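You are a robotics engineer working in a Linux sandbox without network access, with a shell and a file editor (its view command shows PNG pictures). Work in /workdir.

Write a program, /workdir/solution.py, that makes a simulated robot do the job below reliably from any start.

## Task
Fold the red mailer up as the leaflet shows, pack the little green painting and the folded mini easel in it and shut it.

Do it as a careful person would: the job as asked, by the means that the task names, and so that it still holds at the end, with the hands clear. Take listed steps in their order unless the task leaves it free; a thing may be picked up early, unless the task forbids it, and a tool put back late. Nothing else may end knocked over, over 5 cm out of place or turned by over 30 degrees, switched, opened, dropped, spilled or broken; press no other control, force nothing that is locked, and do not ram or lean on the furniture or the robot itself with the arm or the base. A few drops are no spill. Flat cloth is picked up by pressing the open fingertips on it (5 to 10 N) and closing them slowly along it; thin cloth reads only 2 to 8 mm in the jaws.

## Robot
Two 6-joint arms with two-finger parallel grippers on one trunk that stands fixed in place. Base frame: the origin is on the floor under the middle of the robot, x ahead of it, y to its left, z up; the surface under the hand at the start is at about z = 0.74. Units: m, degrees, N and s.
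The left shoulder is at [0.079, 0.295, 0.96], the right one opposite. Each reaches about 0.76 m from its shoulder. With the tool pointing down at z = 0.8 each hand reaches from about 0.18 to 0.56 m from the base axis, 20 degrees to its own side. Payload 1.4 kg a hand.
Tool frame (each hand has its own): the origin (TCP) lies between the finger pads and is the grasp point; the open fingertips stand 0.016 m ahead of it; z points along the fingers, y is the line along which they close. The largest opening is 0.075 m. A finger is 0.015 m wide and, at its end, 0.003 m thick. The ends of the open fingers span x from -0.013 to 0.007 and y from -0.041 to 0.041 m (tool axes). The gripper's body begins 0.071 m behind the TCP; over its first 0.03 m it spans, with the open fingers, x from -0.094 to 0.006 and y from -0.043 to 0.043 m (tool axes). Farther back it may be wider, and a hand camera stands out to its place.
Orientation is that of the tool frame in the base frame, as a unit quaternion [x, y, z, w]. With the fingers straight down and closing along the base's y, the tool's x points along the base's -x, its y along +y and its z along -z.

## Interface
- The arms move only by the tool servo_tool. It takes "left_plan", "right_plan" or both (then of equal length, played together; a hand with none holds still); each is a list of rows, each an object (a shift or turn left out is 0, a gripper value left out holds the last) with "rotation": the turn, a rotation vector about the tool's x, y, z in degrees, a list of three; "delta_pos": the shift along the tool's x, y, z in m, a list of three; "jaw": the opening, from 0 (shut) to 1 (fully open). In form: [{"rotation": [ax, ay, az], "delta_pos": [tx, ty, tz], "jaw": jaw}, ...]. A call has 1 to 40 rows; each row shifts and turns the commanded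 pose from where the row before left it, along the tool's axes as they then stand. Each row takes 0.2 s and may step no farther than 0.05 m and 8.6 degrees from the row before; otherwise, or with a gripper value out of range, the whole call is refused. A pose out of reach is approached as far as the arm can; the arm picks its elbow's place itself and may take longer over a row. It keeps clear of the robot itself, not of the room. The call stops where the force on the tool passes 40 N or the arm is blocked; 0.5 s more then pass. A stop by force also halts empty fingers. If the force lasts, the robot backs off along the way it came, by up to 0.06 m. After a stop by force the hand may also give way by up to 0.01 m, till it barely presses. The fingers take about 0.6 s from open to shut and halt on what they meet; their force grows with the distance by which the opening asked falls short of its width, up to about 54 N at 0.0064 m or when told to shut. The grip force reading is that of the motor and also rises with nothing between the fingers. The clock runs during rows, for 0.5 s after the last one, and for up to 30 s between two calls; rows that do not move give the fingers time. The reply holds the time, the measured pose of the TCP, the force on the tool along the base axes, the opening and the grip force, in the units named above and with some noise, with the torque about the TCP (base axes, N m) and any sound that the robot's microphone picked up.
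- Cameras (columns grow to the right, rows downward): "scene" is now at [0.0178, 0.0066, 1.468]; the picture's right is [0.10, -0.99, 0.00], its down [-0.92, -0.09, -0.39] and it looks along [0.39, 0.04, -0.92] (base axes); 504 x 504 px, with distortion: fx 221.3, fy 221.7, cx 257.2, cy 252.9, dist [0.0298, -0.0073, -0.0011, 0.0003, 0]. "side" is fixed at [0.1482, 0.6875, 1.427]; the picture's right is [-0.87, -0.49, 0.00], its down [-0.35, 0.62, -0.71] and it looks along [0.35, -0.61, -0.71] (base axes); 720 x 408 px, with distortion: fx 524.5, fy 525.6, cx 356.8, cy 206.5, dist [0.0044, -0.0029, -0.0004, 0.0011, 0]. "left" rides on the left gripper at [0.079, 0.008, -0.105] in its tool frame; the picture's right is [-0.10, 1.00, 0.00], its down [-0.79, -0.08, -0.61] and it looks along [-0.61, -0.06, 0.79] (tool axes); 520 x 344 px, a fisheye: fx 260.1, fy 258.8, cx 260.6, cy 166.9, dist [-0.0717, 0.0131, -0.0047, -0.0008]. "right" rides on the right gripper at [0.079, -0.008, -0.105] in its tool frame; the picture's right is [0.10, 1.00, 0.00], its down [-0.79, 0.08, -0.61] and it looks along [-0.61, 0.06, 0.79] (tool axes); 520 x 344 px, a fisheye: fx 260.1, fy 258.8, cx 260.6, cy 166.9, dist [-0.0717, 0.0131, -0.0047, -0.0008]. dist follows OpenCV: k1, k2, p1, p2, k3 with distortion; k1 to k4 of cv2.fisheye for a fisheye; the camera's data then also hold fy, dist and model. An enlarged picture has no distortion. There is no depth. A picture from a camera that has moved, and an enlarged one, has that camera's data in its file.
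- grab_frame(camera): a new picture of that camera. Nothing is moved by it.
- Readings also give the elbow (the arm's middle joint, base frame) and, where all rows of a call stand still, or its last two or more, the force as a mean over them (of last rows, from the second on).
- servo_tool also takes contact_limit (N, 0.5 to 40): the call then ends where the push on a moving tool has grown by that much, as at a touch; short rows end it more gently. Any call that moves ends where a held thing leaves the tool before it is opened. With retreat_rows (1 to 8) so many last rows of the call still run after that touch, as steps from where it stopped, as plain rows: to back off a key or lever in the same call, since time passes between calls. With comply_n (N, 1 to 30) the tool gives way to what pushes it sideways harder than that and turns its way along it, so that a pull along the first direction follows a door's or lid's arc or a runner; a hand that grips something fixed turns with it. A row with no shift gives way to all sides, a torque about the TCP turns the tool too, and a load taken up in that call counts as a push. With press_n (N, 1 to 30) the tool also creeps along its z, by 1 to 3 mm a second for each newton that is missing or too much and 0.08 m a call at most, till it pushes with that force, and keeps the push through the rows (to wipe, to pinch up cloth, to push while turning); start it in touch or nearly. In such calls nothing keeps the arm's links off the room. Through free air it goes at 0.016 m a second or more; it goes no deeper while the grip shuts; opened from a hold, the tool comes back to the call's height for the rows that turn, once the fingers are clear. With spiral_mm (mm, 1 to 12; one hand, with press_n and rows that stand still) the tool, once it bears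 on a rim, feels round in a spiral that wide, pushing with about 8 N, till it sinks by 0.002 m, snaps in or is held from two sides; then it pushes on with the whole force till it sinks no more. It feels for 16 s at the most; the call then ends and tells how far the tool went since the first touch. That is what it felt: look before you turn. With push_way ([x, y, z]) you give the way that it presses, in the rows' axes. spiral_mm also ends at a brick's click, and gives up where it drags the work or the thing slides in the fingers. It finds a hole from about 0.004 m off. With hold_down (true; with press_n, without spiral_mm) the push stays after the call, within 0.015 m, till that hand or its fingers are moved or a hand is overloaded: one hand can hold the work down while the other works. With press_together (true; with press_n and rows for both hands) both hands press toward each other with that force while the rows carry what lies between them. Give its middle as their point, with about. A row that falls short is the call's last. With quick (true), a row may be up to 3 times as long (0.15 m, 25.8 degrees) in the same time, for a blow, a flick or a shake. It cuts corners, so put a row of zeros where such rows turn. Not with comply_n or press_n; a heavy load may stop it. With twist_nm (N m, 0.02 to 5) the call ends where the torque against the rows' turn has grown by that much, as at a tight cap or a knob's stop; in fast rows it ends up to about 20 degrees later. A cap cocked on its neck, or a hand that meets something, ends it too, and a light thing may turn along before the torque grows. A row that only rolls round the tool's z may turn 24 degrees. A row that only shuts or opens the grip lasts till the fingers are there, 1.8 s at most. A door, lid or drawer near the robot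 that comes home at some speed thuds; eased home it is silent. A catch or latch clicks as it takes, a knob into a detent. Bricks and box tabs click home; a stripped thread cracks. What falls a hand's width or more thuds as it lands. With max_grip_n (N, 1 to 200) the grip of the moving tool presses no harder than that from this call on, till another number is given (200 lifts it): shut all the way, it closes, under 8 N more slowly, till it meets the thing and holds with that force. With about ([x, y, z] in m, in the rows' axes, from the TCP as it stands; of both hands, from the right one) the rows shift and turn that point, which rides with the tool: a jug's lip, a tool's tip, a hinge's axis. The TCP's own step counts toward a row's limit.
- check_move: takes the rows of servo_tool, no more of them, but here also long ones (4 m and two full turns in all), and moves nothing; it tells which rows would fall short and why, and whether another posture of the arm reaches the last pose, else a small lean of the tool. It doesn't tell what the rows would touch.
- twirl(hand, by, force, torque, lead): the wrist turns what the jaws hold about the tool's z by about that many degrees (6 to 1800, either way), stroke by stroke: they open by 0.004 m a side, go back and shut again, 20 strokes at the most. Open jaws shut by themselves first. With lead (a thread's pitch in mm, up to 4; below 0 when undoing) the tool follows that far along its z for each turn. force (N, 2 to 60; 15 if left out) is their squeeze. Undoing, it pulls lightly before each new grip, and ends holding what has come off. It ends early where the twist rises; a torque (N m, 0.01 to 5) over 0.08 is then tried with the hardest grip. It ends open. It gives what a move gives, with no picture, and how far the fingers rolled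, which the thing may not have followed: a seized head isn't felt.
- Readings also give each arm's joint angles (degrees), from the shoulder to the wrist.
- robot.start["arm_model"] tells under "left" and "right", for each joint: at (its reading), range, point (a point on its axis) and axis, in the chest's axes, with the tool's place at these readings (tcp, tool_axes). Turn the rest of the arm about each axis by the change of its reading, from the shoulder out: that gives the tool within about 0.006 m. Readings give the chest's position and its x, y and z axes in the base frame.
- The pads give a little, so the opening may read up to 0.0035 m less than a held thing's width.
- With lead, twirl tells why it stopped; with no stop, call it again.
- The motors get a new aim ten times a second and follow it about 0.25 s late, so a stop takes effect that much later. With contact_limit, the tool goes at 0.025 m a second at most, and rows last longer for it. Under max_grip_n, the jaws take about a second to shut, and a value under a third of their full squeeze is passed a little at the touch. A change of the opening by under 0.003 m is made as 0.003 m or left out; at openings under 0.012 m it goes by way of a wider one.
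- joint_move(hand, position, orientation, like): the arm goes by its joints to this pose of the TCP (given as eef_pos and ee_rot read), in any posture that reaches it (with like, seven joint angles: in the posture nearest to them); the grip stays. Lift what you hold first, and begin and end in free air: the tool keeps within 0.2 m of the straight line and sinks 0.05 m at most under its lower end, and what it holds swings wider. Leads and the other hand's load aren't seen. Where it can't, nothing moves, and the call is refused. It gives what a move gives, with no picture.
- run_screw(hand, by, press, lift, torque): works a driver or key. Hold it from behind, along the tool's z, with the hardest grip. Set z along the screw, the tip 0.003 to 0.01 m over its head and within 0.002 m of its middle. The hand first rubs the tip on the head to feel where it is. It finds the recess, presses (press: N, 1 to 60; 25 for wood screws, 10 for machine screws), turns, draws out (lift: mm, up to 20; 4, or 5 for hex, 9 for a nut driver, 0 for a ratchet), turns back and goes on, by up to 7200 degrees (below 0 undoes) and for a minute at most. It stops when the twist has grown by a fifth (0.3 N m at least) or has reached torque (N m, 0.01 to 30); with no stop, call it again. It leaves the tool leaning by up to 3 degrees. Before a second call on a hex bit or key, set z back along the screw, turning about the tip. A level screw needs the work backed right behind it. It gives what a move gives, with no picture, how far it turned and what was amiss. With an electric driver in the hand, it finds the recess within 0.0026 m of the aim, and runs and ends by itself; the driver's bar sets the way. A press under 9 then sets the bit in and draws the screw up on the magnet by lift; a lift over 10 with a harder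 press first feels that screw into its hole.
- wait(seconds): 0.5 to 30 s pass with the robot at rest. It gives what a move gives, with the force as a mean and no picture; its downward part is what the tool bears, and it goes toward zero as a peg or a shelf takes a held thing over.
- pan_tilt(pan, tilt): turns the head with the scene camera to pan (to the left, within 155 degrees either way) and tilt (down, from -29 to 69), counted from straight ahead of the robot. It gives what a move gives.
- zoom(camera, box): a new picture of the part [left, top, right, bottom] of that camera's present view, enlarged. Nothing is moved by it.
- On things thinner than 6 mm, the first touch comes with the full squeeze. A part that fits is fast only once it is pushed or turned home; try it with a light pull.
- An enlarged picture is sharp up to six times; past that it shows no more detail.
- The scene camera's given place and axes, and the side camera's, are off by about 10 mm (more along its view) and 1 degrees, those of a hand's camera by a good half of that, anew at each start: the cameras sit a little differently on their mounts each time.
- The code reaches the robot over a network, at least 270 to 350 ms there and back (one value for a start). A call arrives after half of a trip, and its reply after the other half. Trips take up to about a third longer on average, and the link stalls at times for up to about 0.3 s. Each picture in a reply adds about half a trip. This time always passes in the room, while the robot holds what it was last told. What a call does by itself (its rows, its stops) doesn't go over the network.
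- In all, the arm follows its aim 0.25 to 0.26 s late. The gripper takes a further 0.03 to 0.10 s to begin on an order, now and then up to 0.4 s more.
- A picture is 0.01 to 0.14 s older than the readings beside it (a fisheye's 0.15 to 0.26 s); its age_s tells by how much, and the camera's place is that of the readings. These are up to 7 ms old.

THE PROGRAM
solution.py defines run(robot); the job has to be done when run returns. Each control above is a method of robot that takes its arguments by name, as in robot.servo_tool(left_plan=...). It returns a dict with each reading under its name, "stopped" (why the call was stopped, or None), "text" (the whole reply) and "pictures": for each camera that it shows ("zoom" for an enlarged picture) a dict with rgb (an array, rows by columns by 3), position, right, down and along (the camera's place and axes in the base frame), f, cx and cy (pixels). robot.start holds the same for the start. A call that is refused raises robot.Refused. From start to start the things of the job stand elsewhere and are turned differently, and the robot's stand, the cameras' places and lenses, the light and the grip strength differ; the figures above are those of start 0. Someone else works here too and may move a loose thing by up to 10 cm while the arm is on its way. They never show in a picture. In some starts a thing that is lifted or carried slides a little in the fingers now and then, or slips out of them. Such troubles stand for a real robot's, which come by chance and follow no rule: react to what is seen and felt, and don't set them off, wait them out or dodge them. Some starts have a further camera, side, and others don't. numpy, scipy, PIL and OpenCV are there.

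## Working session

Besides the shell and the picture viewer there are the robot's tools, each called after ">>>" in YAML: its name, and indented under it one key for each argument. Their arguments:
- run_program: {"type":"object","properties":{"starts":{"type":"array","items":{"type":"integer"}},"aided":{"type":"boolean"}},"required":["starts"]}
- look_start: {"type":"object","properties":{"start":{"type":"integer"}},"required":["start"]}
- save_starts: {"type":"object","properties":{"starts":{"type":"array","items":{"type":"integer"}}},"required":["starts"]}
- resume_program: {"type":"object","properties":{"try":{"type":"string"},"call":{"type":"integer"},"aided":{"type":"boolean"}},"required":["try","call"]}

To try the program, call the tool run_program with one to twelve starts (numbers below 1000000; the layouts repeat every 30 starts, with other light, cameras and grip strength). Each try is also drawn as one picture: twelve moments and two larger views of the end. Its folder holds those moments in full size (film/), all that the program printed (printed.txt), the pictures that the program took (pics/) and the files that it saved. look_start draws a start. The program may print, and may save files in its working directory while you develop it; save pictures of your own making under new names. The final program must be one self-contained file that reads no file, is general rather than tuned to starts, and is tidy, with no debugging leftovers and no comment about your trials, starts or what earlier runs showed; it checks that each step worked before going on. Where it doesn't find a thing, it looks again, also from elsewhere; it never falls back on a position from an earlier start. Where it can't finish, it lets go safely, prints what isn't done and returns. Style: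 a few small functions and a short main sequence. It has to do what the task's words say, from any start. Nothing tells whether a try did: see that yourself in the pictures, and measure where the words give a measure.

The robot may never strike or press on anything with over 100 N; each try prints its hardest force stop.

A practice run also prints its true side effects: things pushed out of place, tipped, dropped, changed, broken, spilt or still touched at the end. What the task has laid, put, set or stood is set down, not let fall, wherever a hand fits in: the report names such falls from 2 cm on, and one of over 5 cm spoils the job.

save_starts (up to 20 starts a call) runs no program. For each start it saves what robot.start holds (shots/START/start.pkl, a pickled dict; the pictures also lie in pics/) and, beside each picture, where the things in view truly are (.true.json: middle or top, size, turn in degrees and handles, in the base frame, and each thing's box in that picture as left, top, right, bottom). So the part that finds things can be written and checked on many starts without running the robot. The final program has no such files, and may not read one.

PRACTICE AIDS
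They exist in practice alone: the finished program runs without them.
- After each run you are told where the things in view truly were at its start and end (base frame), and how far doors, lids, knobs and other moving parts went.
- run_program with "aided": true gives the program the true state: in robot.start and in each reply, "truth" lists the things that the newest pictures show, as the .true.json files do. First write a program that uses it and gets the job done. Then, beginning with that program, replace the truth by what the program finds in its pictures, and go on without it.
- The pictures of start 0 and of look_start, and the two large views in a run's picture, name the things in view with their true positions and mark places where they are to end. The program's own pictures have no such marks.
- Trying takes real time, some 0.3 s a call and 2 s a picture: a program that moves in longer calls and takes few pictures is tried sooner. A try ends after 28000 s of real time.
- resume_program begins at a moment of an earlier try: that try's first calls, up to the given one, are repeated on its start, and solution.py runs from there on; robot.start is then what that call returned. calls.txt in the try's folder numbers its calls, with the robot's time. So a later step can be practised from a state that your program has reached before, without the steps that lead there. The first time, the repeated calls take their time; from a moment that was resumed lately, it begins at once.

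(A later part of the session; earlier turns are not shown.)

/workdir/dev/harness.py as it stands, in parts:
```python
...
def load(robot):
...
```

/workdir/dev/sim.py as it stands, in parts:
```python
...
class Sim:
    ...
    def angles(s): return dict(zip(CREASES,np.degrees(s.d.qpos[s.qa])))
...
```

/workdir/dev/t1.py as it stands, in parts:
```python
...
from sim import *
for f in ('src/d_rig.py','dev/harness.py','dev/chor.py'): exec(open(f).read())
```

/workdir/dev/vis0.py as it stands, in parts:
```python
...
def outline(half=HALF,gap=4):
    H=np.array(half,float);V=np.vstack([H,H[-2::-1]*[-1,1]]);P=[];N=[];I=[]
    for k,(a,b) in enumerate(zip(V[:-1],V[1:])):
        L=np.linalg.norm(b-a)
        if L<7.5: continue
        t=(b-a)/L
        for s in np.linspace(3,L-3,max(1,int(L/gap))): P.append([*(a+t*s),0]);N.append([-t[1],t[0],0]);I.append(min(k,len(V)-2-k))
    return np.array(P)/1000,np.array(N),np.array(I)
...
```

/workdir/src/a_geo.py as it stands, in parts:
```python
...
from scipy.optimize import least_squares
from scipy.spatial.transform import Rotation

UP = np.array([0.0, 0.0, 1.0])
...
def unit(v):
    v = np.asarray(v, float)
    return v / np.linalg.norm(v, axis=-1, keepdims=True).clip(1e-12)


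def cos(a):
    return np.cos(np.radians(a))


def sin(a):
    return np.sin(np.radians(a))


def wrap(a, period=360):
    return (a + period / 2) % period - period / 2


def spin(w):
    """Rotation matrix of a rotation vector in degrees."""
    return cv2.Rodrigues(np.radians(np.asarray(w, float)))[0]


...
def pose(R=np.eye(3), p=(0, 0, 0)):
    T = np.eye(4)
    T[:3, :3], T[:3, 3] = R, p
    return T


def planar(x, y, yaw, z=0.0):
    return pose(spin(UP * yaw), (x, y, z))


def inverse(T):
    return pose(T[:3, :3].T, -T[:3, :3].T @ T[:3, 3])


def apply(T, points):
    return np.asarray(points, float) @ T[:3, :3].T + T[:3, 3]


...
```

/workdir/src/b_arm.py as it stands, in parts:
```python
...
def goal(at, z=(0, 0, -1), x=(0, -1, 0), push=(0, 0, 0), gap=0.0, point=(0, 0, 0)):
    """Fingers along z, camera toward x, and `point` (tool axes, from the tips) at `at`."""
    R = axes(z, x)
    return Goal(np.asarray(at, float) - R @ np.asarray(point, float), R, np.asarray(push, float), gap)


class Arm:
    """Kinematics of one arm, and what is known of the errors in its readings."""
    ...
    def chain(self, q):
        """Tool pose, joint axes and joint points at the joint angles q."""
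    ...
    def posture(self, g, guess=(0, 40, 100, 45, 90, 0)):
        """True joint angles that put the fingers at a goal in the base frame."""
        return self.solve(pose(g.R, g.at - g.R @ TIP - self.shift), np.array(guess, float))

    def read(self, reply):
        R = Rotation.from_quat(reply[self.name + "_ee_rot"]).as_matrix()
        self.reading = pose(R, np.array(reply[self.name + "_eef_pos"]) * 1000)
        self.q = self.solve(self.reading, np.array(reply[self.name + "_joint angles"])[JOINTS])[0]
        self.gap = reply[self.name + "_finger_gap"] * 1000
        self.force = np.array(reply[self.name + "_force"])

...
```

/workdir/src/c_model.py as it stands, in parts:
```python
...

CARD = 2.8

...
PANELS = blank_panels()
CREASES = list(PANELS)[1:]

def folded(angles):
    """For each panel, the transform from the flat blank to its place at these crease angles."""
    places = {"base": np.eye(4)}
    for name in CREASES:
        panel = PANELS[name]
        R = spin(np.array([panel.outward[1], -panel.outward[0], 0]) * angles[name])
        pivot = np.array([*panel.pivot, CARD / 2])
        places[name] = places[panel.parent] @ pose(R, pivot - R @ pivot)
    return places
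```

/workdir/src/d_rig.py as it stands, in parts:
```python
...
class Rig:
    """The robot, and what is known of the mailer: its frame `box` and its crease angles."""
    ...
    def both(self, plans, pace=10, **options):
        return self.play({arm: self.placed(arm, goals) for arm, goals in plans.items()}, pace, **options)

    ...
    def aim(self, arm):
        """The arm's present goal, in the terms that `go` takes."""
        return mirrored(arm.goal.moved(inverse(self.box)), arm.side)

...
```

View /workdir/tmp/a.png

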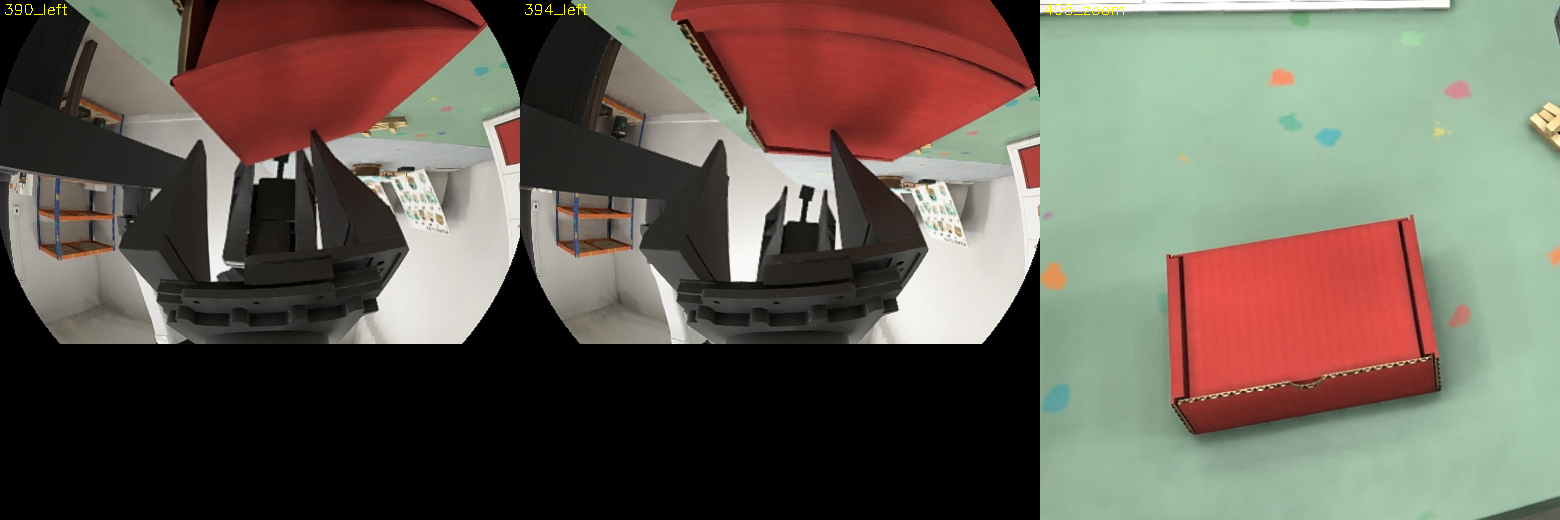

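```bash
cd /workdir; cat > src/e_cam.py <<'E'


# ---------------------------------------------------------------- pictures

TABLE = 740.0


class View:
    """A picture, with the lens and the pose of the camera that took it."""

    def __init__(self, picture, correction=np.eye(4)):
        self.lens, self.rgb = picture, picture["rgb"].astype(np.float32)
        R = Rotation.from_matrix(np.array([picture[k] for k in ("right", "down", "along")]).T).as_matrix()
        self.pose = correction @ pose(R, np.array(picture["position"]) * 1000)

    def pixels(self, points, camera=None):
        local = apply(inverse(self.pose if camera is None else camera), points)
        x, y = np.moveaxis(local[..., :2] / local[..., 2:].clip(1), -1, 0)
        r2, k = x * x + y * y + 1e-12, self.lens.get("dist", [0] * 5)
        if self.lens.get("model") == "fisheye":
            angle = np.arctan(np.sqrt(r2))
            gain = angle * np.polyval([*k[::-1], 1], angle ** 2) / np.sqrt(r2)
        else:
            gain = np.polyval([k[1], k[0], 1], r2.clip(0, 3))
        f = self.lens["f"]
        return np.stack([x * gain * f + self.lens["cx"], y * gain * self.lens.get("fy", f) + self.lens["cy"]], -1)

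    def colours(self, pixels):
        """The colours at an array of pixels; black outside the picture."""
        return cv2.remap(self.rgb, pixels.astype(np.float32), None, cv2.INTER_LINEAR)

    def plan(self, grid):
        return self.colours(self.pixels(grid))


def level_grid(centre, half, step, height=0.0):
    """Points of a level square: rows along the base's x, columns along its y."""
    x, y = np.mgrid[-half:half + step:step, -half:half + step:step]
    return np.stack([x + centre[0], y + centre[1], 0 * x + TABLE + height], -1)


def redness(rgb):
    return (rgb[..., 0] - rgb[..., 1]) / (rgb[..., 0] + rgb[..., 1] + 10)
E
cat > dev/v.py <<'E'
import pickle,json,glob,sys,time
for f in sorted(glob.glob('/workdir/src/*.py')): exec(compile(open(f).read(),f,'exec'))
np.set_printoptions(precision=1,suppress=True,linewidth=200)
def shot(k):
    st=pickle.load(open(f'/workdir/shots/{k}/start.pkl','rb'));T={}
    for f in glob.glob(f'/workdir/shots/{k}/pics/*.true.json'):
        t=json.load(open(f));t=t.get('things',t) if isinstance(t,dict) else t
        T.update({x['name']:x for x in t})
    return st,T
def show(ims,cols,out='/workdir/tmp/a.png'):
    ims=[np.clip(i,0,255).astype('u1') for i in ims];ims+=[ims[0]*0]*(-len(ims)%cols)
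    cv2.imwrite(out,np.vstack([np.hstack(ims[i:i+cols]) for i in range(0,len(ims),cols)])[...,::-1])
def label(im,t):
    im=np.ascontiguousarray(np.clip(im,0,255).astype('u1'));cv2.putText(im,str(t),(3,14),0,.5,(0,0,255),1);return im
E
cat > tmp/p.py <<'E'
exec(open('/workdir/dev/v.py').read())
ims=[]
for k in range(30):
    st,T=shot(k);v=View(st['pictures']['scene']);g=level_grid((470,0),520,3.3)[35:-45]
    im=np.ascontiguousarray(v.plan(g))
    for p in PANELS.values():
        P=apply(planar(390,-10,-90),np.c_[p.outline,0*p.outline[:,0]]);cv2.polylines(im,[((P[:,:2]-g[0,0,:2])/3.3)[:,::-1].astype('i4')],True,(0,0,0))
    ims.append(label(im[::-1,::-1],k))
    f=lambda n:'%4.0f %4.0f %4.0f'%(*np.array(T[n]['centre'][:2])*1000,T[n]['yaw']) if n in T else '-'
    print(k,'|',f('red mailer'),'|',f('little green painting'),'|',f('folded mini easel'),'|',f('catch beaker')[:9],'|',st['head pan, tilt'],'side' in st['pictures'])
show(ims,5)
E
python3 tmp/p.py
```

```text
0 |  389  192 -138 |  347 -110  -13 |  502 -123 -153 |  335  465 | [5.9, 67.0] True
1 |  300   62  -66 |  330 -217  172 |  509  -91  114 | - | [-5.3, 63.8] True
2 |  495  261  -75 |  464  -78  -67 |  581  -82  -31 |  435  515 | [-1.3, 53.7] True
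3 |  398  115  -72 |  334 -217   57 |  616 -110 -168 |  335  365 | [-2.7, 55.5] True
4 |  392  179  -72 |  411 -176 -127 |  686  -47  -78 | - | [11.8, 61.4] True
5 |  384  215  -75 |  294  -11  -44 |  467  -94  -11 | - | [12.0, 64.2] True
6 |  366  111  -90 |  324 -174   96 |  523 -134  -38 | - | [3.2, 65.6] True
7 |  374   71  -69 |  409 -216  157 |  616 -144  -81 | - | [-6.5, 59.8] True
8 |  522  159  149 |  355 -166  -46 |  646  -95  149 |  335  415 | [-2.7, 61.4] True
9 |  374  127 -101 |  402 -157   43 |  514  -90   87 | - | [-9.5, 56.3] True
10 |  473  159  -95 |  449 -148   38 |  646  -89 -153 | - | [17.6, 66.8] True
11 |  429   31  -59 |  661 -153 -136 |  363 -212 -133 |  385  365 | [-23.8, 58.0] True
12 |  404   97  -74 |  337 -159  163 |  527 -196 -141 | - | [-0.2, 61.3] True
13 |  462  108  -71 |  419 -216  -75 |  533 -232  112 |  385  365 | [1.8, 53.1] True
14 |  397   16  -98 |  405 -271  179 |  510 -235  -61 |  335  315 | [-15.2, 58.1] True
15 |  504  153  -69 |  420 -125  120 |  513 -128    6 |  385  465 | [5.3, 65.0] True
16 |  383  153  -73 |  588 -130 -179 |  408 -134   75 | - | [20.6, 57.0] True
17 |  390   97 -169 |  296 -206  -31 |  437 -234  113 | - | [-7.2, 56.3] True
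18 |  317   87  -98 |  511 -301 -161 |  404 -207 -170 | - | [-9.4, 63.4] True
19 |  424   86  -69 |  396 -156   66 |  658 -111 -142 |  385  415 | [-2.8, 57.4] True
20 |  406  198  -82 |  284  -76 -156 |  466  -81  -99 |  285  465 | [5.8, 56.3] True
21 |  445  240  -67 |  680   -9  -74 |  381  -58   41 |  385  515 | [22.4, 68.8] True
22 |  458  242  -58 |  327   71 -116 |  468  -71 -104 |  335  515 | [10.5, 62.3] True
23 |  477   85   19 |  408 -145 -145 |  538 -124 -174 | - | [1.2, 60.5] True
24 |  405  209 -117 |  563 -115    3 |  536  -13  -83 | - | [2.1, 67.9] True
25 |  417  146 -119 |  474 -160  -94 |  636 -119 -175 |  335  415 | [12.4, 66.4] True
26 |  479  -42   28 |  405 -289 -106 |  592 -230   96 |  335  315 | [-9.0, 57.4] True
27 |  460  263 -105 |  465   -2  -82 |  626   -4  -88 |  385  515 | [11.9, 59.4] True
28 |  451  143  -94 |  535 -204   55 |  655 -156  100 | - | [-2.4, 52.5] True
29 |  443   -4  -86 |  659 -191   83 |  664 -301  -21 | - | [-4.3, 56.4] True
```

View /workdir/tmp/a.png

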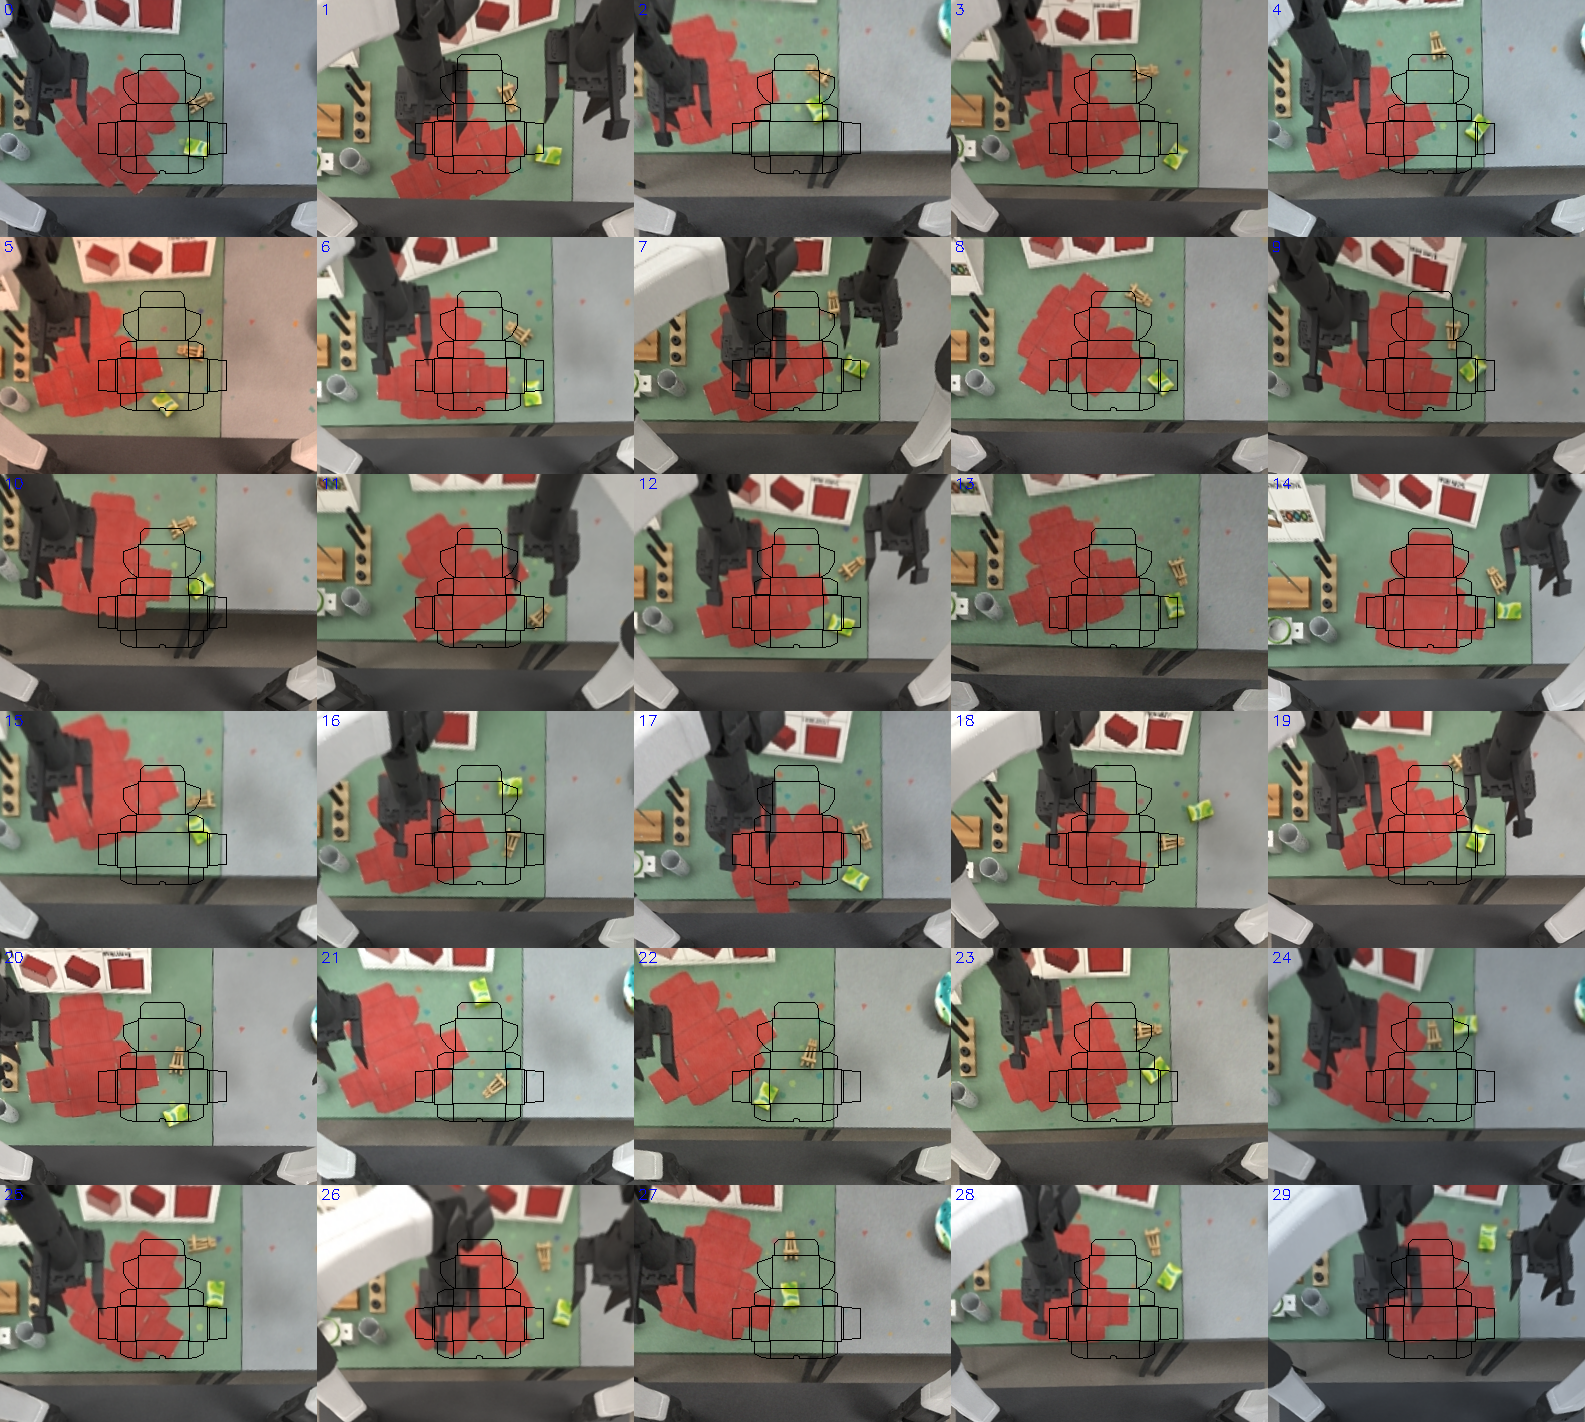

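```bash
cd /workdir; cat > dev/kin.py <<'E'
class Sim:
    """kinematics only"""
    class Refused(Exception): pass
    def __init__(s):
        s.start=pickle.load(open('/workdir/shots/14/start.pkl','rb'))
    def note(s,*a): pass
def record(seq,box=(390,0,-90)):
    """goals per step in the box frame"""
    rig=Rig(Sim());rig.box=planar(*box,740);rig.angles.update(front=44,back=35,flap=55);out=[];cur=['']
    def play(plans,pace,*a,**k):
        for i in range(max(map(len,plans.values()))):
            for arm,G in plans.items(): arm.goal=G[min(i,len(G)-1)]
            out.append((cur[0],{a.name:a.goal.moved(inverse(rig.box)) for a in rig.arms},[a.name for a in plans]))
    rig.play=play;rig.travel=lambda e:rig.both({a:[g] for a,g in e.items()});rig.grip=lambda a,g,f=0:g;rig.tip=lambda a,p=0:rig.aim(a).at
    for f,*a in seq(rig.left,rig.right): cur[0]=f.__name__;f(rig,*a)
    return rig,out
def margins(rig,out,box):
    B=planar(*box,740);q={};bad={};t=np.linspace(0,1,9)[:,None];r=np.repeat([62,62,50,50],9)
    for name,G,moved in out:
        for a in rig.arms:
            if a.name in moved or a.name not in q:
                q[a.name],ok=a.posture(G[a.name].moved(B));m=np.minimum(q[a.name]-a.limits[0],a.limits[1]-q[a.name])
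                if m.min()<5 or not ok: k=f'{name}.{a.name[0]}J{m.argmin()+1}';bad[k]=min(bad.get(k,(99,)),(round(m.min()) if ok else -1,tuple(int(x) for x in G[a.name].at)))
        P=[a.chain(q[a.name])[2] for a in rig.arms];Q=[np.vstack([p[i]*(1-t)+p[i+1]*t for i in (1,2,3,4)]) for p in P]
        d=(np.linalg.norm(Q[0][:,None]-Q[1][None],axis=2)-r[:,None]-r[None]).min()
        if d<10: bad[name+'.arms']=min(bad.get(name+'.arms',(99,)),(round(d),))
    return bad
E
cat > tmp/k.py <<'E'
exec(open('dev/v.py').read())
for f in ('dev/harness.py','dev/chor.py','dev/kin.py'): exec(open(f).read())
note=lambda *a,**k:0
seq=lambda L,R:[(park,L,R)]+[(crease_ear,a,e) for a in (R,L) for e in (1,-1)]+[(lip,L),(crease_wall,R,1),(crease_wall,R,-1),(lip,R,True),(pinch_front,R),(hold_ears,L),(let_go_front,R),(raise_side,R),(roll_side,R),(seat,R),(hold_side,R),(let_go_ears,L),(raise_side,L),(roll_side,L),(seat,L),(rise,L),(let_go_side,R),(hold_lid,L),(crease_wing,R),(let_go,L),(crease_wing,L),(let_go_wing,R),(crease_flap,R),(rise,R),(hold_top,R),(let_go_wing,L),(tuck,L)]
rig,out=record(seq)
for b in eval(sys.argv[1]): print(b,' '.join(f'{k}={v[0]}'+(str(v[1:2]).replace(' ','')[1:-2] if v[0]<0 else '') for k,v in margins(rig,out,b).items()))
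E
python3 tmp/k.py "[(x,0,-90) for x in (350,370,390,410,430,450)]+[(400,y,-90) for y in (-60,-30,30,60,100)]+[(400,0,-82),(400,0,-98),(400,60,-82),(400,100,-76)]"
```

```text
clicks 0
clicks 0
(350, 0, -90) crease_ear.arms=-18 roll_side.arms=2
(370, 0, -90) crease_ear.arms=-16 roll_side.arms=4
(390, 0, -90) crease_ear.arms=-15 roll_side.arms=6
(410, 0, -90) crease_ear.arms=-13 roll_side.arms=8
(430, 0, -90) crease_ear.arms=-12 crease_flap.rJ4=-1(86,78,264)
(450, 0, -90) crease_ear.arms=-10 crease_flap.rJ4=-1(86,78,264)
(400, -60, -90) crease_ear.arms=-14 roll_side.arms=9 crease_flap.rJ4=-1(86,78,264)
(400, -30, -90) crease_ear.arms=-14 roll_side.arms=8 crease_flap.rJ4=3
(400, 30, -90) crease_ear.arms=-14 roll_side.arms=8
(400, 60, -90) crease_ear.arms=-14 roll_side.arms=9
(400, 100, -90) crease_ear.rJ3=-1(120,82,40) crease_ear.arms=-13 crease_wing.lJ4=2
(400, 0, -82) crease_ear.arms=-15 roll_side.arms=8 crease_flap.rJ4=-1(86,78,264) rise.rJ4=3
(400, 0, -98) crease_ear.arms=-15 roll_side.arms=8
(400, 60, -82) crease_ear.arms=-13 roll_side.arms=8 crease_flap.rJ4=-1(86,78,264)
(400, 100, -76) crease_ear.rJ3=-1(25,82,2) crease_ear.arms=-13 crease_wall.rJ3=-1(61,121,39) roll_side.arms=9 crease_wing.rJ4=3 crease_flap.rJ4=-1(25,52,212) rise.rJ4=-1(70,45,258)
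```

```bash
cd /workdir; cat > tmp/k2.py <<'E'
exec(open('dev/v.py').read())
st,T=shot(14);R,L=Arm('right',st),Arm('left',st)
def ok(a,g):
    q,o=a.posture(g);return o and min((q-a.limits[0]).min(),(a.limits[1]-q).min())>4
for p in (90,75,60,50,45,40,35,30):
    print(p,max(r for r in range(300,800,5) if ok(R,goal((79+r,-295,752),(cos(p),0,-sin(p)),(-1,0,-1)))),max(r for r in range(300,800,5) if ok(R,goal((79+r,-295,800),(cos(p),0,-sin(p)),(-1,0,-1)))),end=' | ')
print();print(T['little green painting'],T['folded mini easel'])
for k in range(30):
    st,T=shot(k);s=''
    for n in ('little green painting','folded mini easel'):
        t=T[n];c=np.array(t['centre'])*1000;o=[]
        for a in (R,L):
            o.append(max([p for p in (90,80,70,60,52,46) for d in (90,-90) if all(ok(a,goal(c+UP*h,(cos(p)*cos(t['yaw']+d),cos(p)*sin(t['yaw']+d),-sin(p)),(-cos(t['yaw']+d),-sin(t['yaw']+d),-1))) for h in (0,30))]+[0]))
        s+=' %d%s'%(np.linalg.norm(c[:2]-(79,-295)),o)
    print(k,s,end=' |')
E
python3 tmp/k2.py; ls runs/0*/pics/*right.png | wc -l; python3 - <<'E'
exec(open('/workdir/dev/v.py').read())
ims=[]
for k in (1,7,12,14,18,19,26,29):
    st,T=shot(k);v=View(st['pictures']['right'])
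    for n in ('little green painting','folded mini easel'):
        ims.append(label(v.plan(level_grid(np.array(T[n]['centre'])*1000,75,.6,12))[::-1,::-1],f"{k} {T[n]['yaw']}"))
show(ims,6)
E
```

```text
90 470 460 | 75 535 530 | 60 605 600 | 50 645 645 | 45 665 665 | 40 685 685 | 35 700 700 | 30 715 715 | 
{'name': 'little green painting', 'centre': [0.405, -0.271, 0.748], 'size': [0.052, 0.075, 0.017], 'yaw': 179.0, 'tilt': 0, 'foot_top_z': [0.74, 0.757], 'box': [-10, 143, -4, 159]} {'name': 'folded mini easel', 'centre': [0.51, -0.235, 0.749], 'size': [0.048, 0.09, 0.018], 'yaw': -61.0, 'tilt': 0, 'foot_top_z': [0.74, 0.758], 'box': [-4, 163, 16, 192]}
0  325[90, 90] 456[90, 60] |1  262[90, 60] 475[80, 0] |2  441[90, 60] 545[70, 0] |3  266[90, 60] 567[0, 0] |4  352[90, 60] 655[46, 0] |5  356[90, 90] 436[90, 60] |6  273[90, 90] 472[90, 0] |7  339[90, 0] 557[70, 0] |8  304[90, 0] 601[52, 0] |9  351[90, 70] 480[80, 60] |10  398[90, 60] 603[0, 0] |11  599[0, 0] 295[90, 60] |12  291[90, 70] 458[90, 46] |13  349[90, 0] 458[90, 0] |14  326[90, 0] 435[90, 0] |15  381[90, 0] 465[90, 52] |16  535[52, 0] 366[90, 70] |17  234[90, 60] 363[90, 0] |18  432[90, 0] 336[90, 60] |19  346[90, 70] 607[0, 0] |20  299[90, 90] 442[90, 70] |21  665[0, 0] 383[90, 90] |22  442[90, 90] 448[90, 70] |23  361[90, 70] 489[90, 46] |24  516[90, 0] 537[70, 60] |25  417[90, 52] 584[0, 0] |26  326[90, 0] 517[70, 0] |27  484[80, 80] 619[52, 46] |28  464[90, 0] 592[60, 0] |29  589[60, 0] 585[0, 0] |89
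```

View /workdir/tmp/a.png

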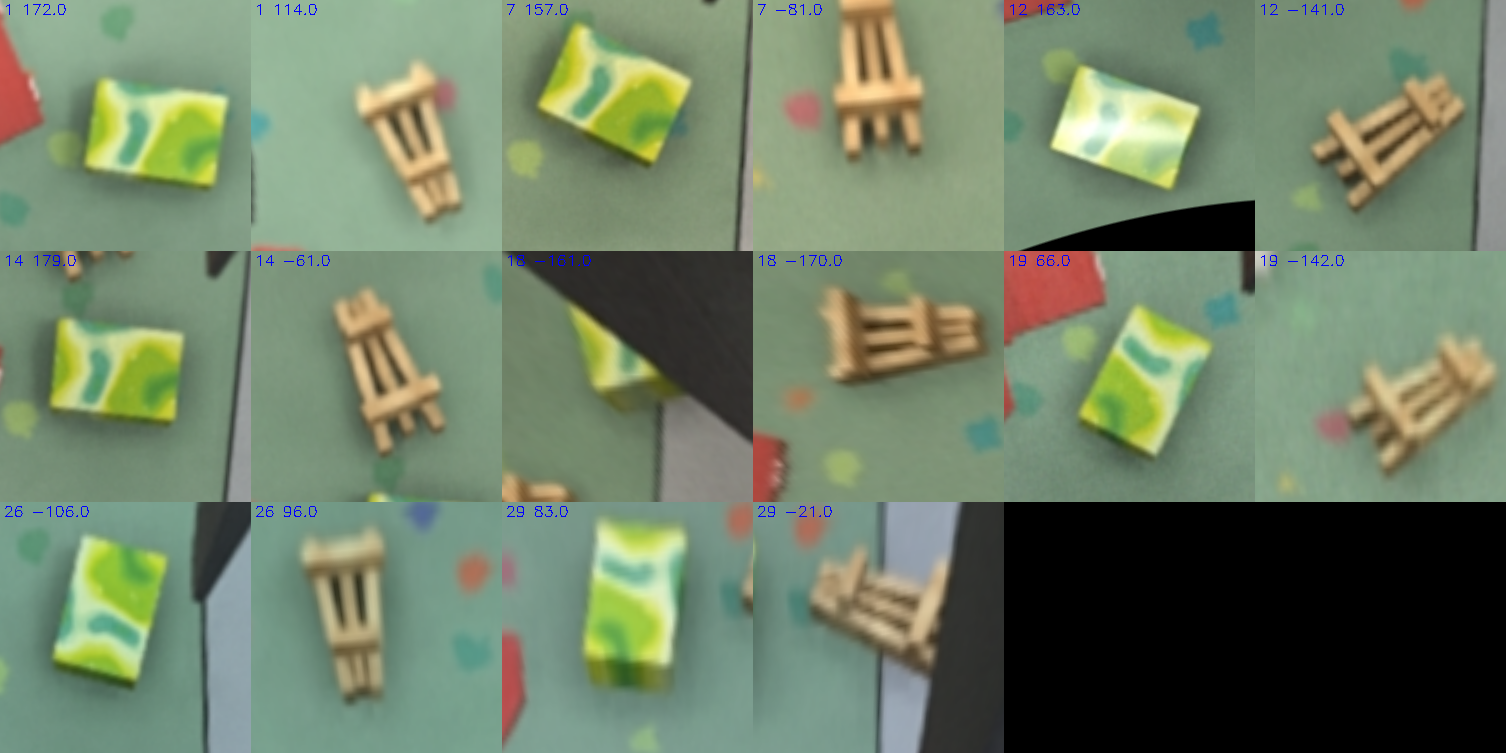

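```bash
cd /workdir; python3 - <<'E'
s=open('src/c_model.py').read()
i=s.index('def folded')
s=s[:i]+'''def hinged(pivot, outward, angle):
    R, pivot = spin(np.array([outward[1], -outward[0], 0]) * angle), np.array([*pivot, CARD / 2])
    return pose(R, pivot - R @ pivot)


def folded(angles):
    """For each panel, the transform from the flat blank to its place at these crease angles.

    The angle of the base tells how far the whole has rocked over onto its back wall."""
    places = {"base": hinged(PANELS["back"].pivot, (0, -1), angles.get("base", 0))}
    for name in CREASES:
        panel = PANELS[name]
        places[name] = places[panel.parent] @ hinged(panel.pivot, panel.outward, angles[name])
    return places
'''
open('src/c_model.py','w').write(s)
E
cat > src/f_track.py <<'E'


# ---------------------------------------------------------------- seeing the mailer

def panel_sides(panel):
    return zip(panel.outline, np.roll(panel.outline, -1, 0))


def rim_samples():
    """Points along all panels' outlines: panel number, place, outward normal, whether cut."""
    rows = []
    for number, (name, panel) in enumerate(PANELS.items()):
        creases = [PANELS[n] for n in CREASES if name in (n, PANELS[n].parent)]
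        for a, b in panel_sides(panel):
            along = unit(b - a)
            outward = np.array([along[1], -along[0]])
            cut = all(np.abs((np.array([a, b]) - c.pivot) @ c.outward).max() > 0.1 for c in creases)
            rows += [(number, (*(a + s * along + outward * (not cut)), CARD / 2), (*outward, 0), cut)
                     for s in np.arange(3, np.linalg.norm(b - a) - 2.5, 4)]
    return [np.array(column) for column in zip(*rows)]


def panel_fences():
    """Half-planes that bound each panel, padded to one length."""
    fences = np.tile([0.0, 0.0, -1.0], (len(PANELS), 12, 1))
    for fence, panel in zip(fences, PANELS.values()):
        sides = ConvexHull(panel.outline).equations
        fence[:len(sides)] = sides
    return fences


RIM_PANEL, RIM_AT, RIM_OUTWARD, RIM_CUT = rim_samples()
FENCES = panel_fences()


def panel_poses(box, angles):
    return box @ np.array(list(folded(angles).values()))


def carried(poses, points):
    return np.einsum("nij,nj->ni", poses[:, :3, :3], points) + poses[:, :3, 3]


def first_hit(poses, eye, points, skip):
    """How far short of each point the ray from the eye first meets a panel; -inf for none."""
    rays, lengths = unit(points - eye), np.linalg.norm(points - eye, axis=1)
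    short = np.full(len(points), -np.inf)
    for number, (T, fence) in enumerate(zip(poses, FENCES)):
        origin, heading = apply(inverse(T), eye), rays @ T[:3, :3]
        distance = -origin[2] / (heading[:, 2] + 1e-9)
        crossing = origin[:2] + distance[:, None] * heading[:, :2]
        hit = (crossing @ fence[:, :2].T + fence[:, 2] < 0).all(1) & (skip != number) & (distance > 0)
        short[hit] = np.maximum(short, lengths - distance)[hit]
    return short


def find_edges(view, poses, reach):
    """Match the rim points at which red should end with such edges, `reach` pixels around.

    Gives a function from panel poses and camera pose to the misses, and the number sought."""
    eye, T = view.pose[:3, 3], poses[RIM_PANEL]
    sight, outward = unit(eye - carried(T, RIM_AT)), carried(T, RIM_OUTWARD) - T[:, :3, 3]
    facing = np.sum(sight * T[:, :3, 2], 1)
    local = RIM_AT + np.sign(facing)[:, None] * UP * CARD / 2
    points = carried(T, local)
    beyond = points + 4 * unit(np.cross(sight, np.cross(outward, T[:, :3, 2]))) * np.sign(facing)[:, None]
    shows = np.isinf(first_hit(poses, eye, beyond, RIM_PANEL)) | RIM_CUT & (np.sum(sight * outward, 1) > 0.45)
    at = view.pixels(points)
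    seen = shows & (first_hit(poses, eye, points, RIM_PANEL) < 1)
    seen &= ((at > 5) & (at < np.array(view.rgb.shape[1::-1]) - 6)).all(1)
    if not seen.any():
        return lambda *_: np.zeros(0), 0
    tangent = unit(view.pixels(points + np.cross(outward, T[:, :3, 2])) - at)
    normal = tangent[:, ::-1] * [1, -1]
    normal *= np.sign(np.sum(normal * (view.pixels(beyond) - at), 1))[:, None]
    offset, found = red_ends(view, at[seen], normal[seen], reach)
    keep = np.flatnonzero(seen)[found]
    edge = at[keep] + normal[keep] * offset[found, None]

    def misses(poses, camera=None):
        return np.sum((view.pixels(carried(poses[RIM_PANEL[keep]], local[keep]), camera) - edge) * normal[keep], 1)

    return misses, seen.sum()


def red_ends(view, at, normal, reach):
    """How far along each normal red gives way to something lighter, and whether it does."""
    steps = np.arange(-reach - 2.5, reach + 2.6, 0.5)
    rgb = view.colours(at[:, None] + normal[:, None] * steps[:, None])
    red, rows = redness(rgb), np.arange(len(at))[:, None]
    fall = (red[:, 2:-8] - red[:, 8:-2]) * (red[:, :-10] > 0.25) * (rgb[:, 8:-2, 1] > 1.1 * rgb[:, 2:-8, 1])
    best = np.argmax(fall * (1 - 0.4 * np.abs(steps[5:-5]) / reach), 1)[:, None]
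    window = best + np.arange(11)
    slope = np.clip(-np.diff((rgb[..., 0] - rgb[..., 1])[rows, window]), 1e-3, None) ** 2
    return np.sum(slope * (steps[window[:, 1:]] - 0.25), 1) / slope.sum(1), fall[rows, best][:, 0] > 0.13


def nudge(x):
    return pose(spin(x[3:6]), x[:3])


def support(view, box, angles, within=1.5):
    """How many rim points are seen where they should be, and how many were sought."""
    poses = panel_poses(box, angles)
    misses, sought = find_edges(view, poses, within + 1)
    return np.sum(1 / (1 + (misses(poses) / within) ** 4)), sought


def fit_camera(view, box, angles):
    """Correct the pose of the view's camera by a mailer whose place is given."""
    poses = panel_poses(box, angles)
    for reach in (24, 16, 8, 4, 2):
        misses = find_edges(view, poses, reach)[0]
        fit = least_squares(lambda x: np.r_[misses(poses, view.pose @ nudge(x)), x[:3] / 30, x[3:] / 5],
                            np.zeros(6), loss="cauchy", f_scale=reach / 4)
        view.pose = view.pose @ nudge(fit.x)


def fit_mailer(view, box, angles, reaches, slack):
    """Refine the box's pose, and the angles that have a slack (in degrees)."""
    start = box, dict(angles)

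    def state(x):
        turned = {name: start[1][name] + change for name, change in zip(slack, x[3:])}
        return start[0] @ planar(*x[:3]), {**start[1], **turned}

    x, spread = np.zeros(3 + len(slack)), np.r_[60, 60, 30, list(slack.values())]
    for reach in reaches:
        misses = find_edges(view, panel_poses(*state(x)), reach)[0]

        def residuals(x):
            miss = misses(panel_poses(*state(x)))
            return np.r_[miss / np.hypot(reach / 3, miss), x / spread]

        x = least_squares(residuals, x, method="lm", ftol=1e-3).x
    return state(x)


def scan_crease(view, box, angles, name, tried):
    """The angle of one crease that the picture bears out best."""
    def merit(angle):
        found, sought = support(view, box, {**angles, name: angle}, 2.5)
        return found - 0.3 * sought

    return max(tried, key=merit)


def best_match(evidence, grid, shape, yaws, rim=0):
    """The score, place and yaw at which polygons, given by shape(yaw), cover the most evidence.

    With a rim (mm), evidence that close around them counts against the place."""
    step, best = grid[1, 0, 0] - grid[0, 0, 0], (-np.inf,)
    for yaw in yaws:
        polygons = [p[:, 1::-1] / step for p in shape(yaw)]
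        half = int(max(np.abs(p).max() for p in polygons) + rim / step) + 2
        mask = np.zeros((2 * half + 1,) * 2, np.float32)
        for p in polygons:
            cv2.fillPoly(mask, [np.int32((p + half) * 16)], 1, shift=4)
        around = cv2.dilate(mask, cv2.getStructuringElement(cv2.MORPH_ELLIPSE, (2 * int(rim / step) + 1,) * 2)) - mask
        score = cv2.filter2D(evidence, -1, (mask - around / 2) / mask.sum(), borderType=cv2.BORDER_CONSTANT)
        if score.max() > best[0]:
            best = score.max(), grid[np.unravel_index(score.argmax(), score.shape)], yaw
    return best


def search_mailer(view, near, angles, yaws):
    """A rough pose for the mailer, from where the picture is red."""
    grid, eye = level_grid(near, 520, 4), view.pose[:3, 3]
    rgb = view.plan(grid)
    evidence = np.where(redness(rgb) > 0.27, 1, np.where(rgb[..., 1] > 90, -1, -0.2)).astype(np.float32)

    def shadow(yaw):
        for T, panel in zip(panel_poses(planar(*near[:2], yaw, TABLE), angles), PANELS.values()):
            rays = apply(T, np.insert(panel.outline, 2, CARD / 2, 1)) - eye
            yield (eye + rays * (TABLE - eye[2]) / rays[:, 2:])[:, :2] - near[:2]

    score, place, yaw = best_match(evidence, grid, shadow, yaws)
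    return planar(*place[:2], yaw, TABLE), score
E
sed -i 's/^from scipy.spatial.transform import Rotation/from scipy.spatial import ConvexHull\nfrom scipy.spatial.transform import Rotation/' src/a_geo.py
cat >> src/a_geo.py <<'E'


def yaw_of(T):
    return np.degrees(np.arctan2(T[1, 0], T[0, 0]))
E
cat >> dev/v.py <<'E'
def pic(f):
    d=json.load(open(f[:-4]+'.json'));d=d.get('camera',d) if isinstance(d.get('camera'),dict) else d;d['rgb']=cv2.imread(f)[...,::-1];return d
def overlay(v,box,angles,k=1):
    im=cv2.resize(v.rgb,None,fx=k,fy=k).clip(0,255).astype('u1')
    for T,p in zip(panel_poses(box,angles),PANELS.values()):
        o=np.vstack([np.linspace(a,b,6) for a,b in panel_sides(p)])
        cv2.polylines(im,[np.int32(((v.pixels(apply(T,np.insert(o,2,1.4,1)))+.5)*k-.5)*16)],True,(0,255,255),1,cv2.LINE_AA,4)
    return im
FLAT=dict.fromkeys(CREASES,0.)
E
cat > tmp/p.py <<'E'
exec(open('/workdir/dev/v.py').read())
for k in range(30):
    st,T=shot(k);v=View(st['pictures']['scene']);t=time.time()
    B,s=search_mailer(v,np.array([430,100]),FLAT,range(-180,180,4));m=T['red mailer']
    B,A=fit_mailer(v,B,FLAT,(4,2),{})
    print(k,(B[:2,3]-np.array(m['centre'][:2])*1000).round(),round(wrap(yaw_of(B)-m['yaw'])),'%.2f %.2f'%(s,np.divide(*support(v,B,A))),end=' | ')
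print(time.time()-t,shot(29)[1]['folded mini easel'],shot(18)[1]['little green painting'])
print(open(glob.glob('runs/054_start14/pics/*zoom.json')[0]).read()[:600])
E
python3 tmp/p.py; for r in 036 037 038 047 049 054; do ls runs/${r}_start14/pics/*zoom.png | wc -l; done
```

```text
0 [  4. -14.] -1 0.82 0.90 | 1 [-4.  4.] -2 0.65 0.29 | 2 [11. -1.] 1 0.57 0.63 | 3 [-4. -2.] -1 0.72 0.66 | 4 [1. 7.] 1 0.56 0.63 | 5 [  1. -12.] -1 0.74 0.73 | 6 [-5. -4.] 1 0.82 0.74 | 7 [ 5. 11.] 0 0.42 0.67 | 8 [  5. -10.] -1 0.79 0.71 | 9 [3. 7.] -1 0.85 0.86 | 10 [21. 13.] 0 0.78 0.64 | 11 [12.  3.] 0 0.86 0.84 | 12 [6. 2.] 0 0.65 0.65 | 13 [-6.  7.] -1 0.91 0.91 | 14 [-21.   5.] 0 0.83 0.91 | 15 [31. -5.] 0 0.75 0.46 | 16 [-1. 21.] 0 0.49 0.66 | 17 [-10.   3.] 0 0.66 0.62 | 18 [13.  5.] -1 0.69 0.68 | 19 [19. -8.] 0 0.76 0.66 | 20 [ 7. 20.] 0 0.88 0.86 | 21 [ 3. -3.] 0 0.79 0.75 | 22 [28. 16.] 0 0.84 0.47 | 23 [17. -1.] 2 0.80 0.77 | 24 [16. -8.] 0 0.64 0.68 | 25 [ -2. -18.] 1 0.82 0.77 | 26 [10.  5.] 1 0.48 0.68 | 27 [ 9. 12.] 0 0.79 0.58 | 28 [-9.  6.] 2 0.45 0.68 | 29 [ 2. -8.] 0 0.57 0.54 | 0.49903154373168945 {'name': 'folded mini easel', 'centre': [0.664, -0.301, 0.749], 'size': [0.048, 0.09, 0.018], 'yaw': -21.0, 'tilt': 0, 'foot_top_z': [0.74, 0.758]} {'name': 'little green painting', 'centre': [0.511, -0.301, 0.748], 'size': [0.052, 0.075, 0.017], 'yaw': -161.0, 'tilt': 0, 'foot_top_z': [0.74, 0.757], 'box': [71, 174, 107, 208]}
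{"position": [0.0277, -0.02, 1.479], "right": [-0.2616, -0.9652, 0.0], "down": [-0.8196, 0.2222, -0.5281], "along": [0.5098, -0.1382, -0.8492], "f": 1039.9, "cx": 422.3, "cy": 188.5, "age_s": 0.041}
19
13
13
15
18
6
```

```bash
cd /workdir; cat > src/g_items.py <<'E'


# ---------------------------------------------------------------- seeing the table and the goods

def tint(rgb):
    """Logarithms of red over green and of green over blue: a colour cast only shifts them."""
    return -np.diff(np.log(rgb + 8))


def table_tint(view, box):
    """The tint of the green table around the flat blank."""
    rgb = view.plan(level_grid(apply(box, BLANK_MIDDLE), 230, 4))
    tints = tint(rgb[(redness(rgb) < 0.15) & (rgb[..., 1] > 80)])
    return np.median(tints[tints @ [1, -1] <= np.percentile(tints @ [1, -1], 60)], 0)


def ramp(x, none, full):
    return np.clip((x - none) / (full - none), 0, 1)


def lime(red, yellow):
    return ramp(yellow, 0.08, 0.35) * ramp(red, 0.36, 0.26)


def wood(red, yellow):
    return ramp(yellow, 0.02, 0.14) * ramp(red, 0.15, 0.3) * ramp(red, 0.85, 0.65) * ramp(yellow - red, 0.35, 0.15)


def stick(a, b, width):
    side = unit(np.subtract(b, a))[::-1] * [width / 2, -width / 2]
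    return np.array([a + side, b + side, b - side, a - side])


@dataclass
class Item:
    """A thing to pack. Its length lies along its own x; it is gripped across its middle."""
    name: str
    colour: callable
    shape: list
    height: float
    width: float
    berth: float

    def find(self, view, table, centre, half, lifted=0.0, yaws=range(0, 360, 4)):
        """Its pose on the table (or so far above it) within a square, or None."""
        grid = level_grid(centre, half, max(1, half / 150), self.height + lifted)
        rgb = view.plan(grid)
        evidence = self.colour(*np.moveaxis(tint(rgb) - table, -1, 0)) * ramp(rgb[..., 1], 50, 80)
        score, place, yaw = best_match(evidence.astype(np.float32), grid,
                                       lambda yaw: [p @ spin(UP * yaw)[:2, :2].T for p in self.shape], yaws, rim=7)
        self.score = score
        return planar(*place[:2], yaw, TABLE + lifted) if score > 0.33 else None


PAINTING = Item("painting", lime, [stick((-37.5, 0), (37.5, 0), 52)], 15, 52, 27)
EASEL = Item("easel", wood, [stick((-45, 17.5), (45, 8), 7), stick((-45, -17.5), (45, -8), 7), stick((-42, 0), (40, 0), 7),
                             stick((-23, -24), (-23, 24), 9), stick((23, -16), (23, 16), 8)], 9, 32, -30)
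E
sed -i 's/^CARD = 2.8/CARD = 2.8\nBLANK_MIDDLE = np.array([0.0, 48.0, 0.0])/' src/c_model.py
cat > tmp/p.py <<'E'
exec(open('/workdir/dev/v.py').read())
ims=[]
for k in range(30):
    st,T=shot(k);m=T['red mailer'];B=planar(*np.array(m['centre'][:2])*1000,m['yaw'],740);print(k,end=' ')
    for cam in ('scene','right'):
        v=View(st['pictures'][cam]);tt=table_tint(v,B)
        for it,n in ((PAINTING,'little green painting'),(EASEL,'folded mini easel')):
            c=np.array(T[n]['centre'])*1000
            P=it.find(v,tt,*(((480,-100),330) if cam=='scene' else (c,90)))
            print('%.2f'%it.score,'-' if P is None else '%3.0f %4.0f'%(np.linalg.norm(P[:2,3]-c[:2]),wrap(yaw_of(P)-T[n]['yaw']-90,360 if it is EASEL else 180)),end=' | ')
            if cam=='right' and P is not None:
                g=level_grid((0,0),60,.6,it.height)-UP*740;im=v.plan(apply(P,g)).astype('u1')
                for p in it.shape: cv2.polylines(im,[np.int32((p[:,::-1]+60)/.6)],True,(255,0,0))
                if it is EASEL or k%3==0: ims.append(label(im,k))
    print()
show(ims[:24],8)
E
python3 tmp/p.py
```

```text
0 0.70  12   -5 | 0.65  10   -1 | 0.69  10   -5 | 0.40  15   95 | 
1 0.71  18   -2 | 0.66  14    0 | 0.70  19    2 | 0.68  24   -4 | 
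2 0.71   8   -3 | 0.61   9   -3 | 0.75  59   77 | 0.64  45    1 | 
3 0.72  14    5 | 0.63  19    2 | 0.66   2   -3 | 0.45  34  -10 | 
4 0.71  14    5 | 0.63  15    0 | 0.74  20    1 | 0.00 - | 
5 0.66  12    2 | 0.63  14   -3 | 0.69  53    2 | 0.63  39   -3 | 
6 0.72   5    2 | 0.67   4    0 | 0.60  35  -86 | 0.56  28    4 | 
7 0.74  15    5 | 0.51  16   -9 | 0.72  16    1 | 0.71  43   -1 | 
8 0.70   5   -8 | 0.64   6   -3 | 0.68  14    0 | 0.20 - | 
9 0.72  13   -1 | 0.58   6    3 | 0.66  39  -85 | 0.63  21   -1 | 
10 0.70  28    4 | 0.61  18    3 | 0.69  36  -80 | 0.63  49    3 | 
11 0.03 - | 0.53   8   -1 | 0.70  15   74 | 0.62  11   -1 | 
12 0.74   4   -1 | 0.65   2   -1 | 0.29 - | 0.72   9   -1 | 
13 0.72  16   -7 | 0.60  21    2 | 0.73  12   -3 | 0.18 - | 
14 0.73  25   -1 | 0.61  23   -5 | 0.74   6   -5 | 0.75   7   -5 | 
15 0.74  16    2 | 0.70  27    0 | 0.75  13   70 | 0.68  14   -4 | 
16 0.74  24   -3 | 0.57  21   -1 | 0.59  45   -3 | 0.66  29    3 | 
17 0.68   5   -3 | 0.62  13    1 | 0.70  34   -3 | 0.67  23    1 | 
18 0.76  15   -1 | 0.54   8   -4 | 0.37  13  -89 | 0.66  28   -4 | 
19 0.70  26   -4 | 0.33 - | 0.65   9   -8 | 0.67  31    0 | 
20 0.68  18    2 | 0.58  21    1 | 0.72  32    2 | 0.67  33    1 | 
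21 0.62  18   12 | 0.54   5   -3 | 0.75  55   -4 | 0.66  17   -3 | 
22 0.70  23   -2 | 0.57  27   -2 | 0.84  11   86 | 0.69  30   -2 | 
23 0.73  19   -1 | 0.62  23   -0 | 0.78  10  -85 | 0.71  10   -0 | 
24 0.71  17  -13 | 0.65  18   -7 | 0.60  28  -41 | 0.64  27    1 | 
25 0.71  24   -4 | 0.72  23    1 | 0.74  24   -4 | 0.68  35   -3 | 
26 0.70  10   -4 | 0.63  13   -6 | 0.65  10    0 | 0.71  22    2 | 
27 0.71  15    0 | 0.64  14   -2 | 0.72  59    0 | 0.59  58   -2 | 
28 0.71  19    7 | 0.66  15   -2 | 0.65  32  -85 | 0.06 - | 
29 0.75  10   -1 | 0.07 - | 0.73   7   11 | 0.65  13    3 | 
```

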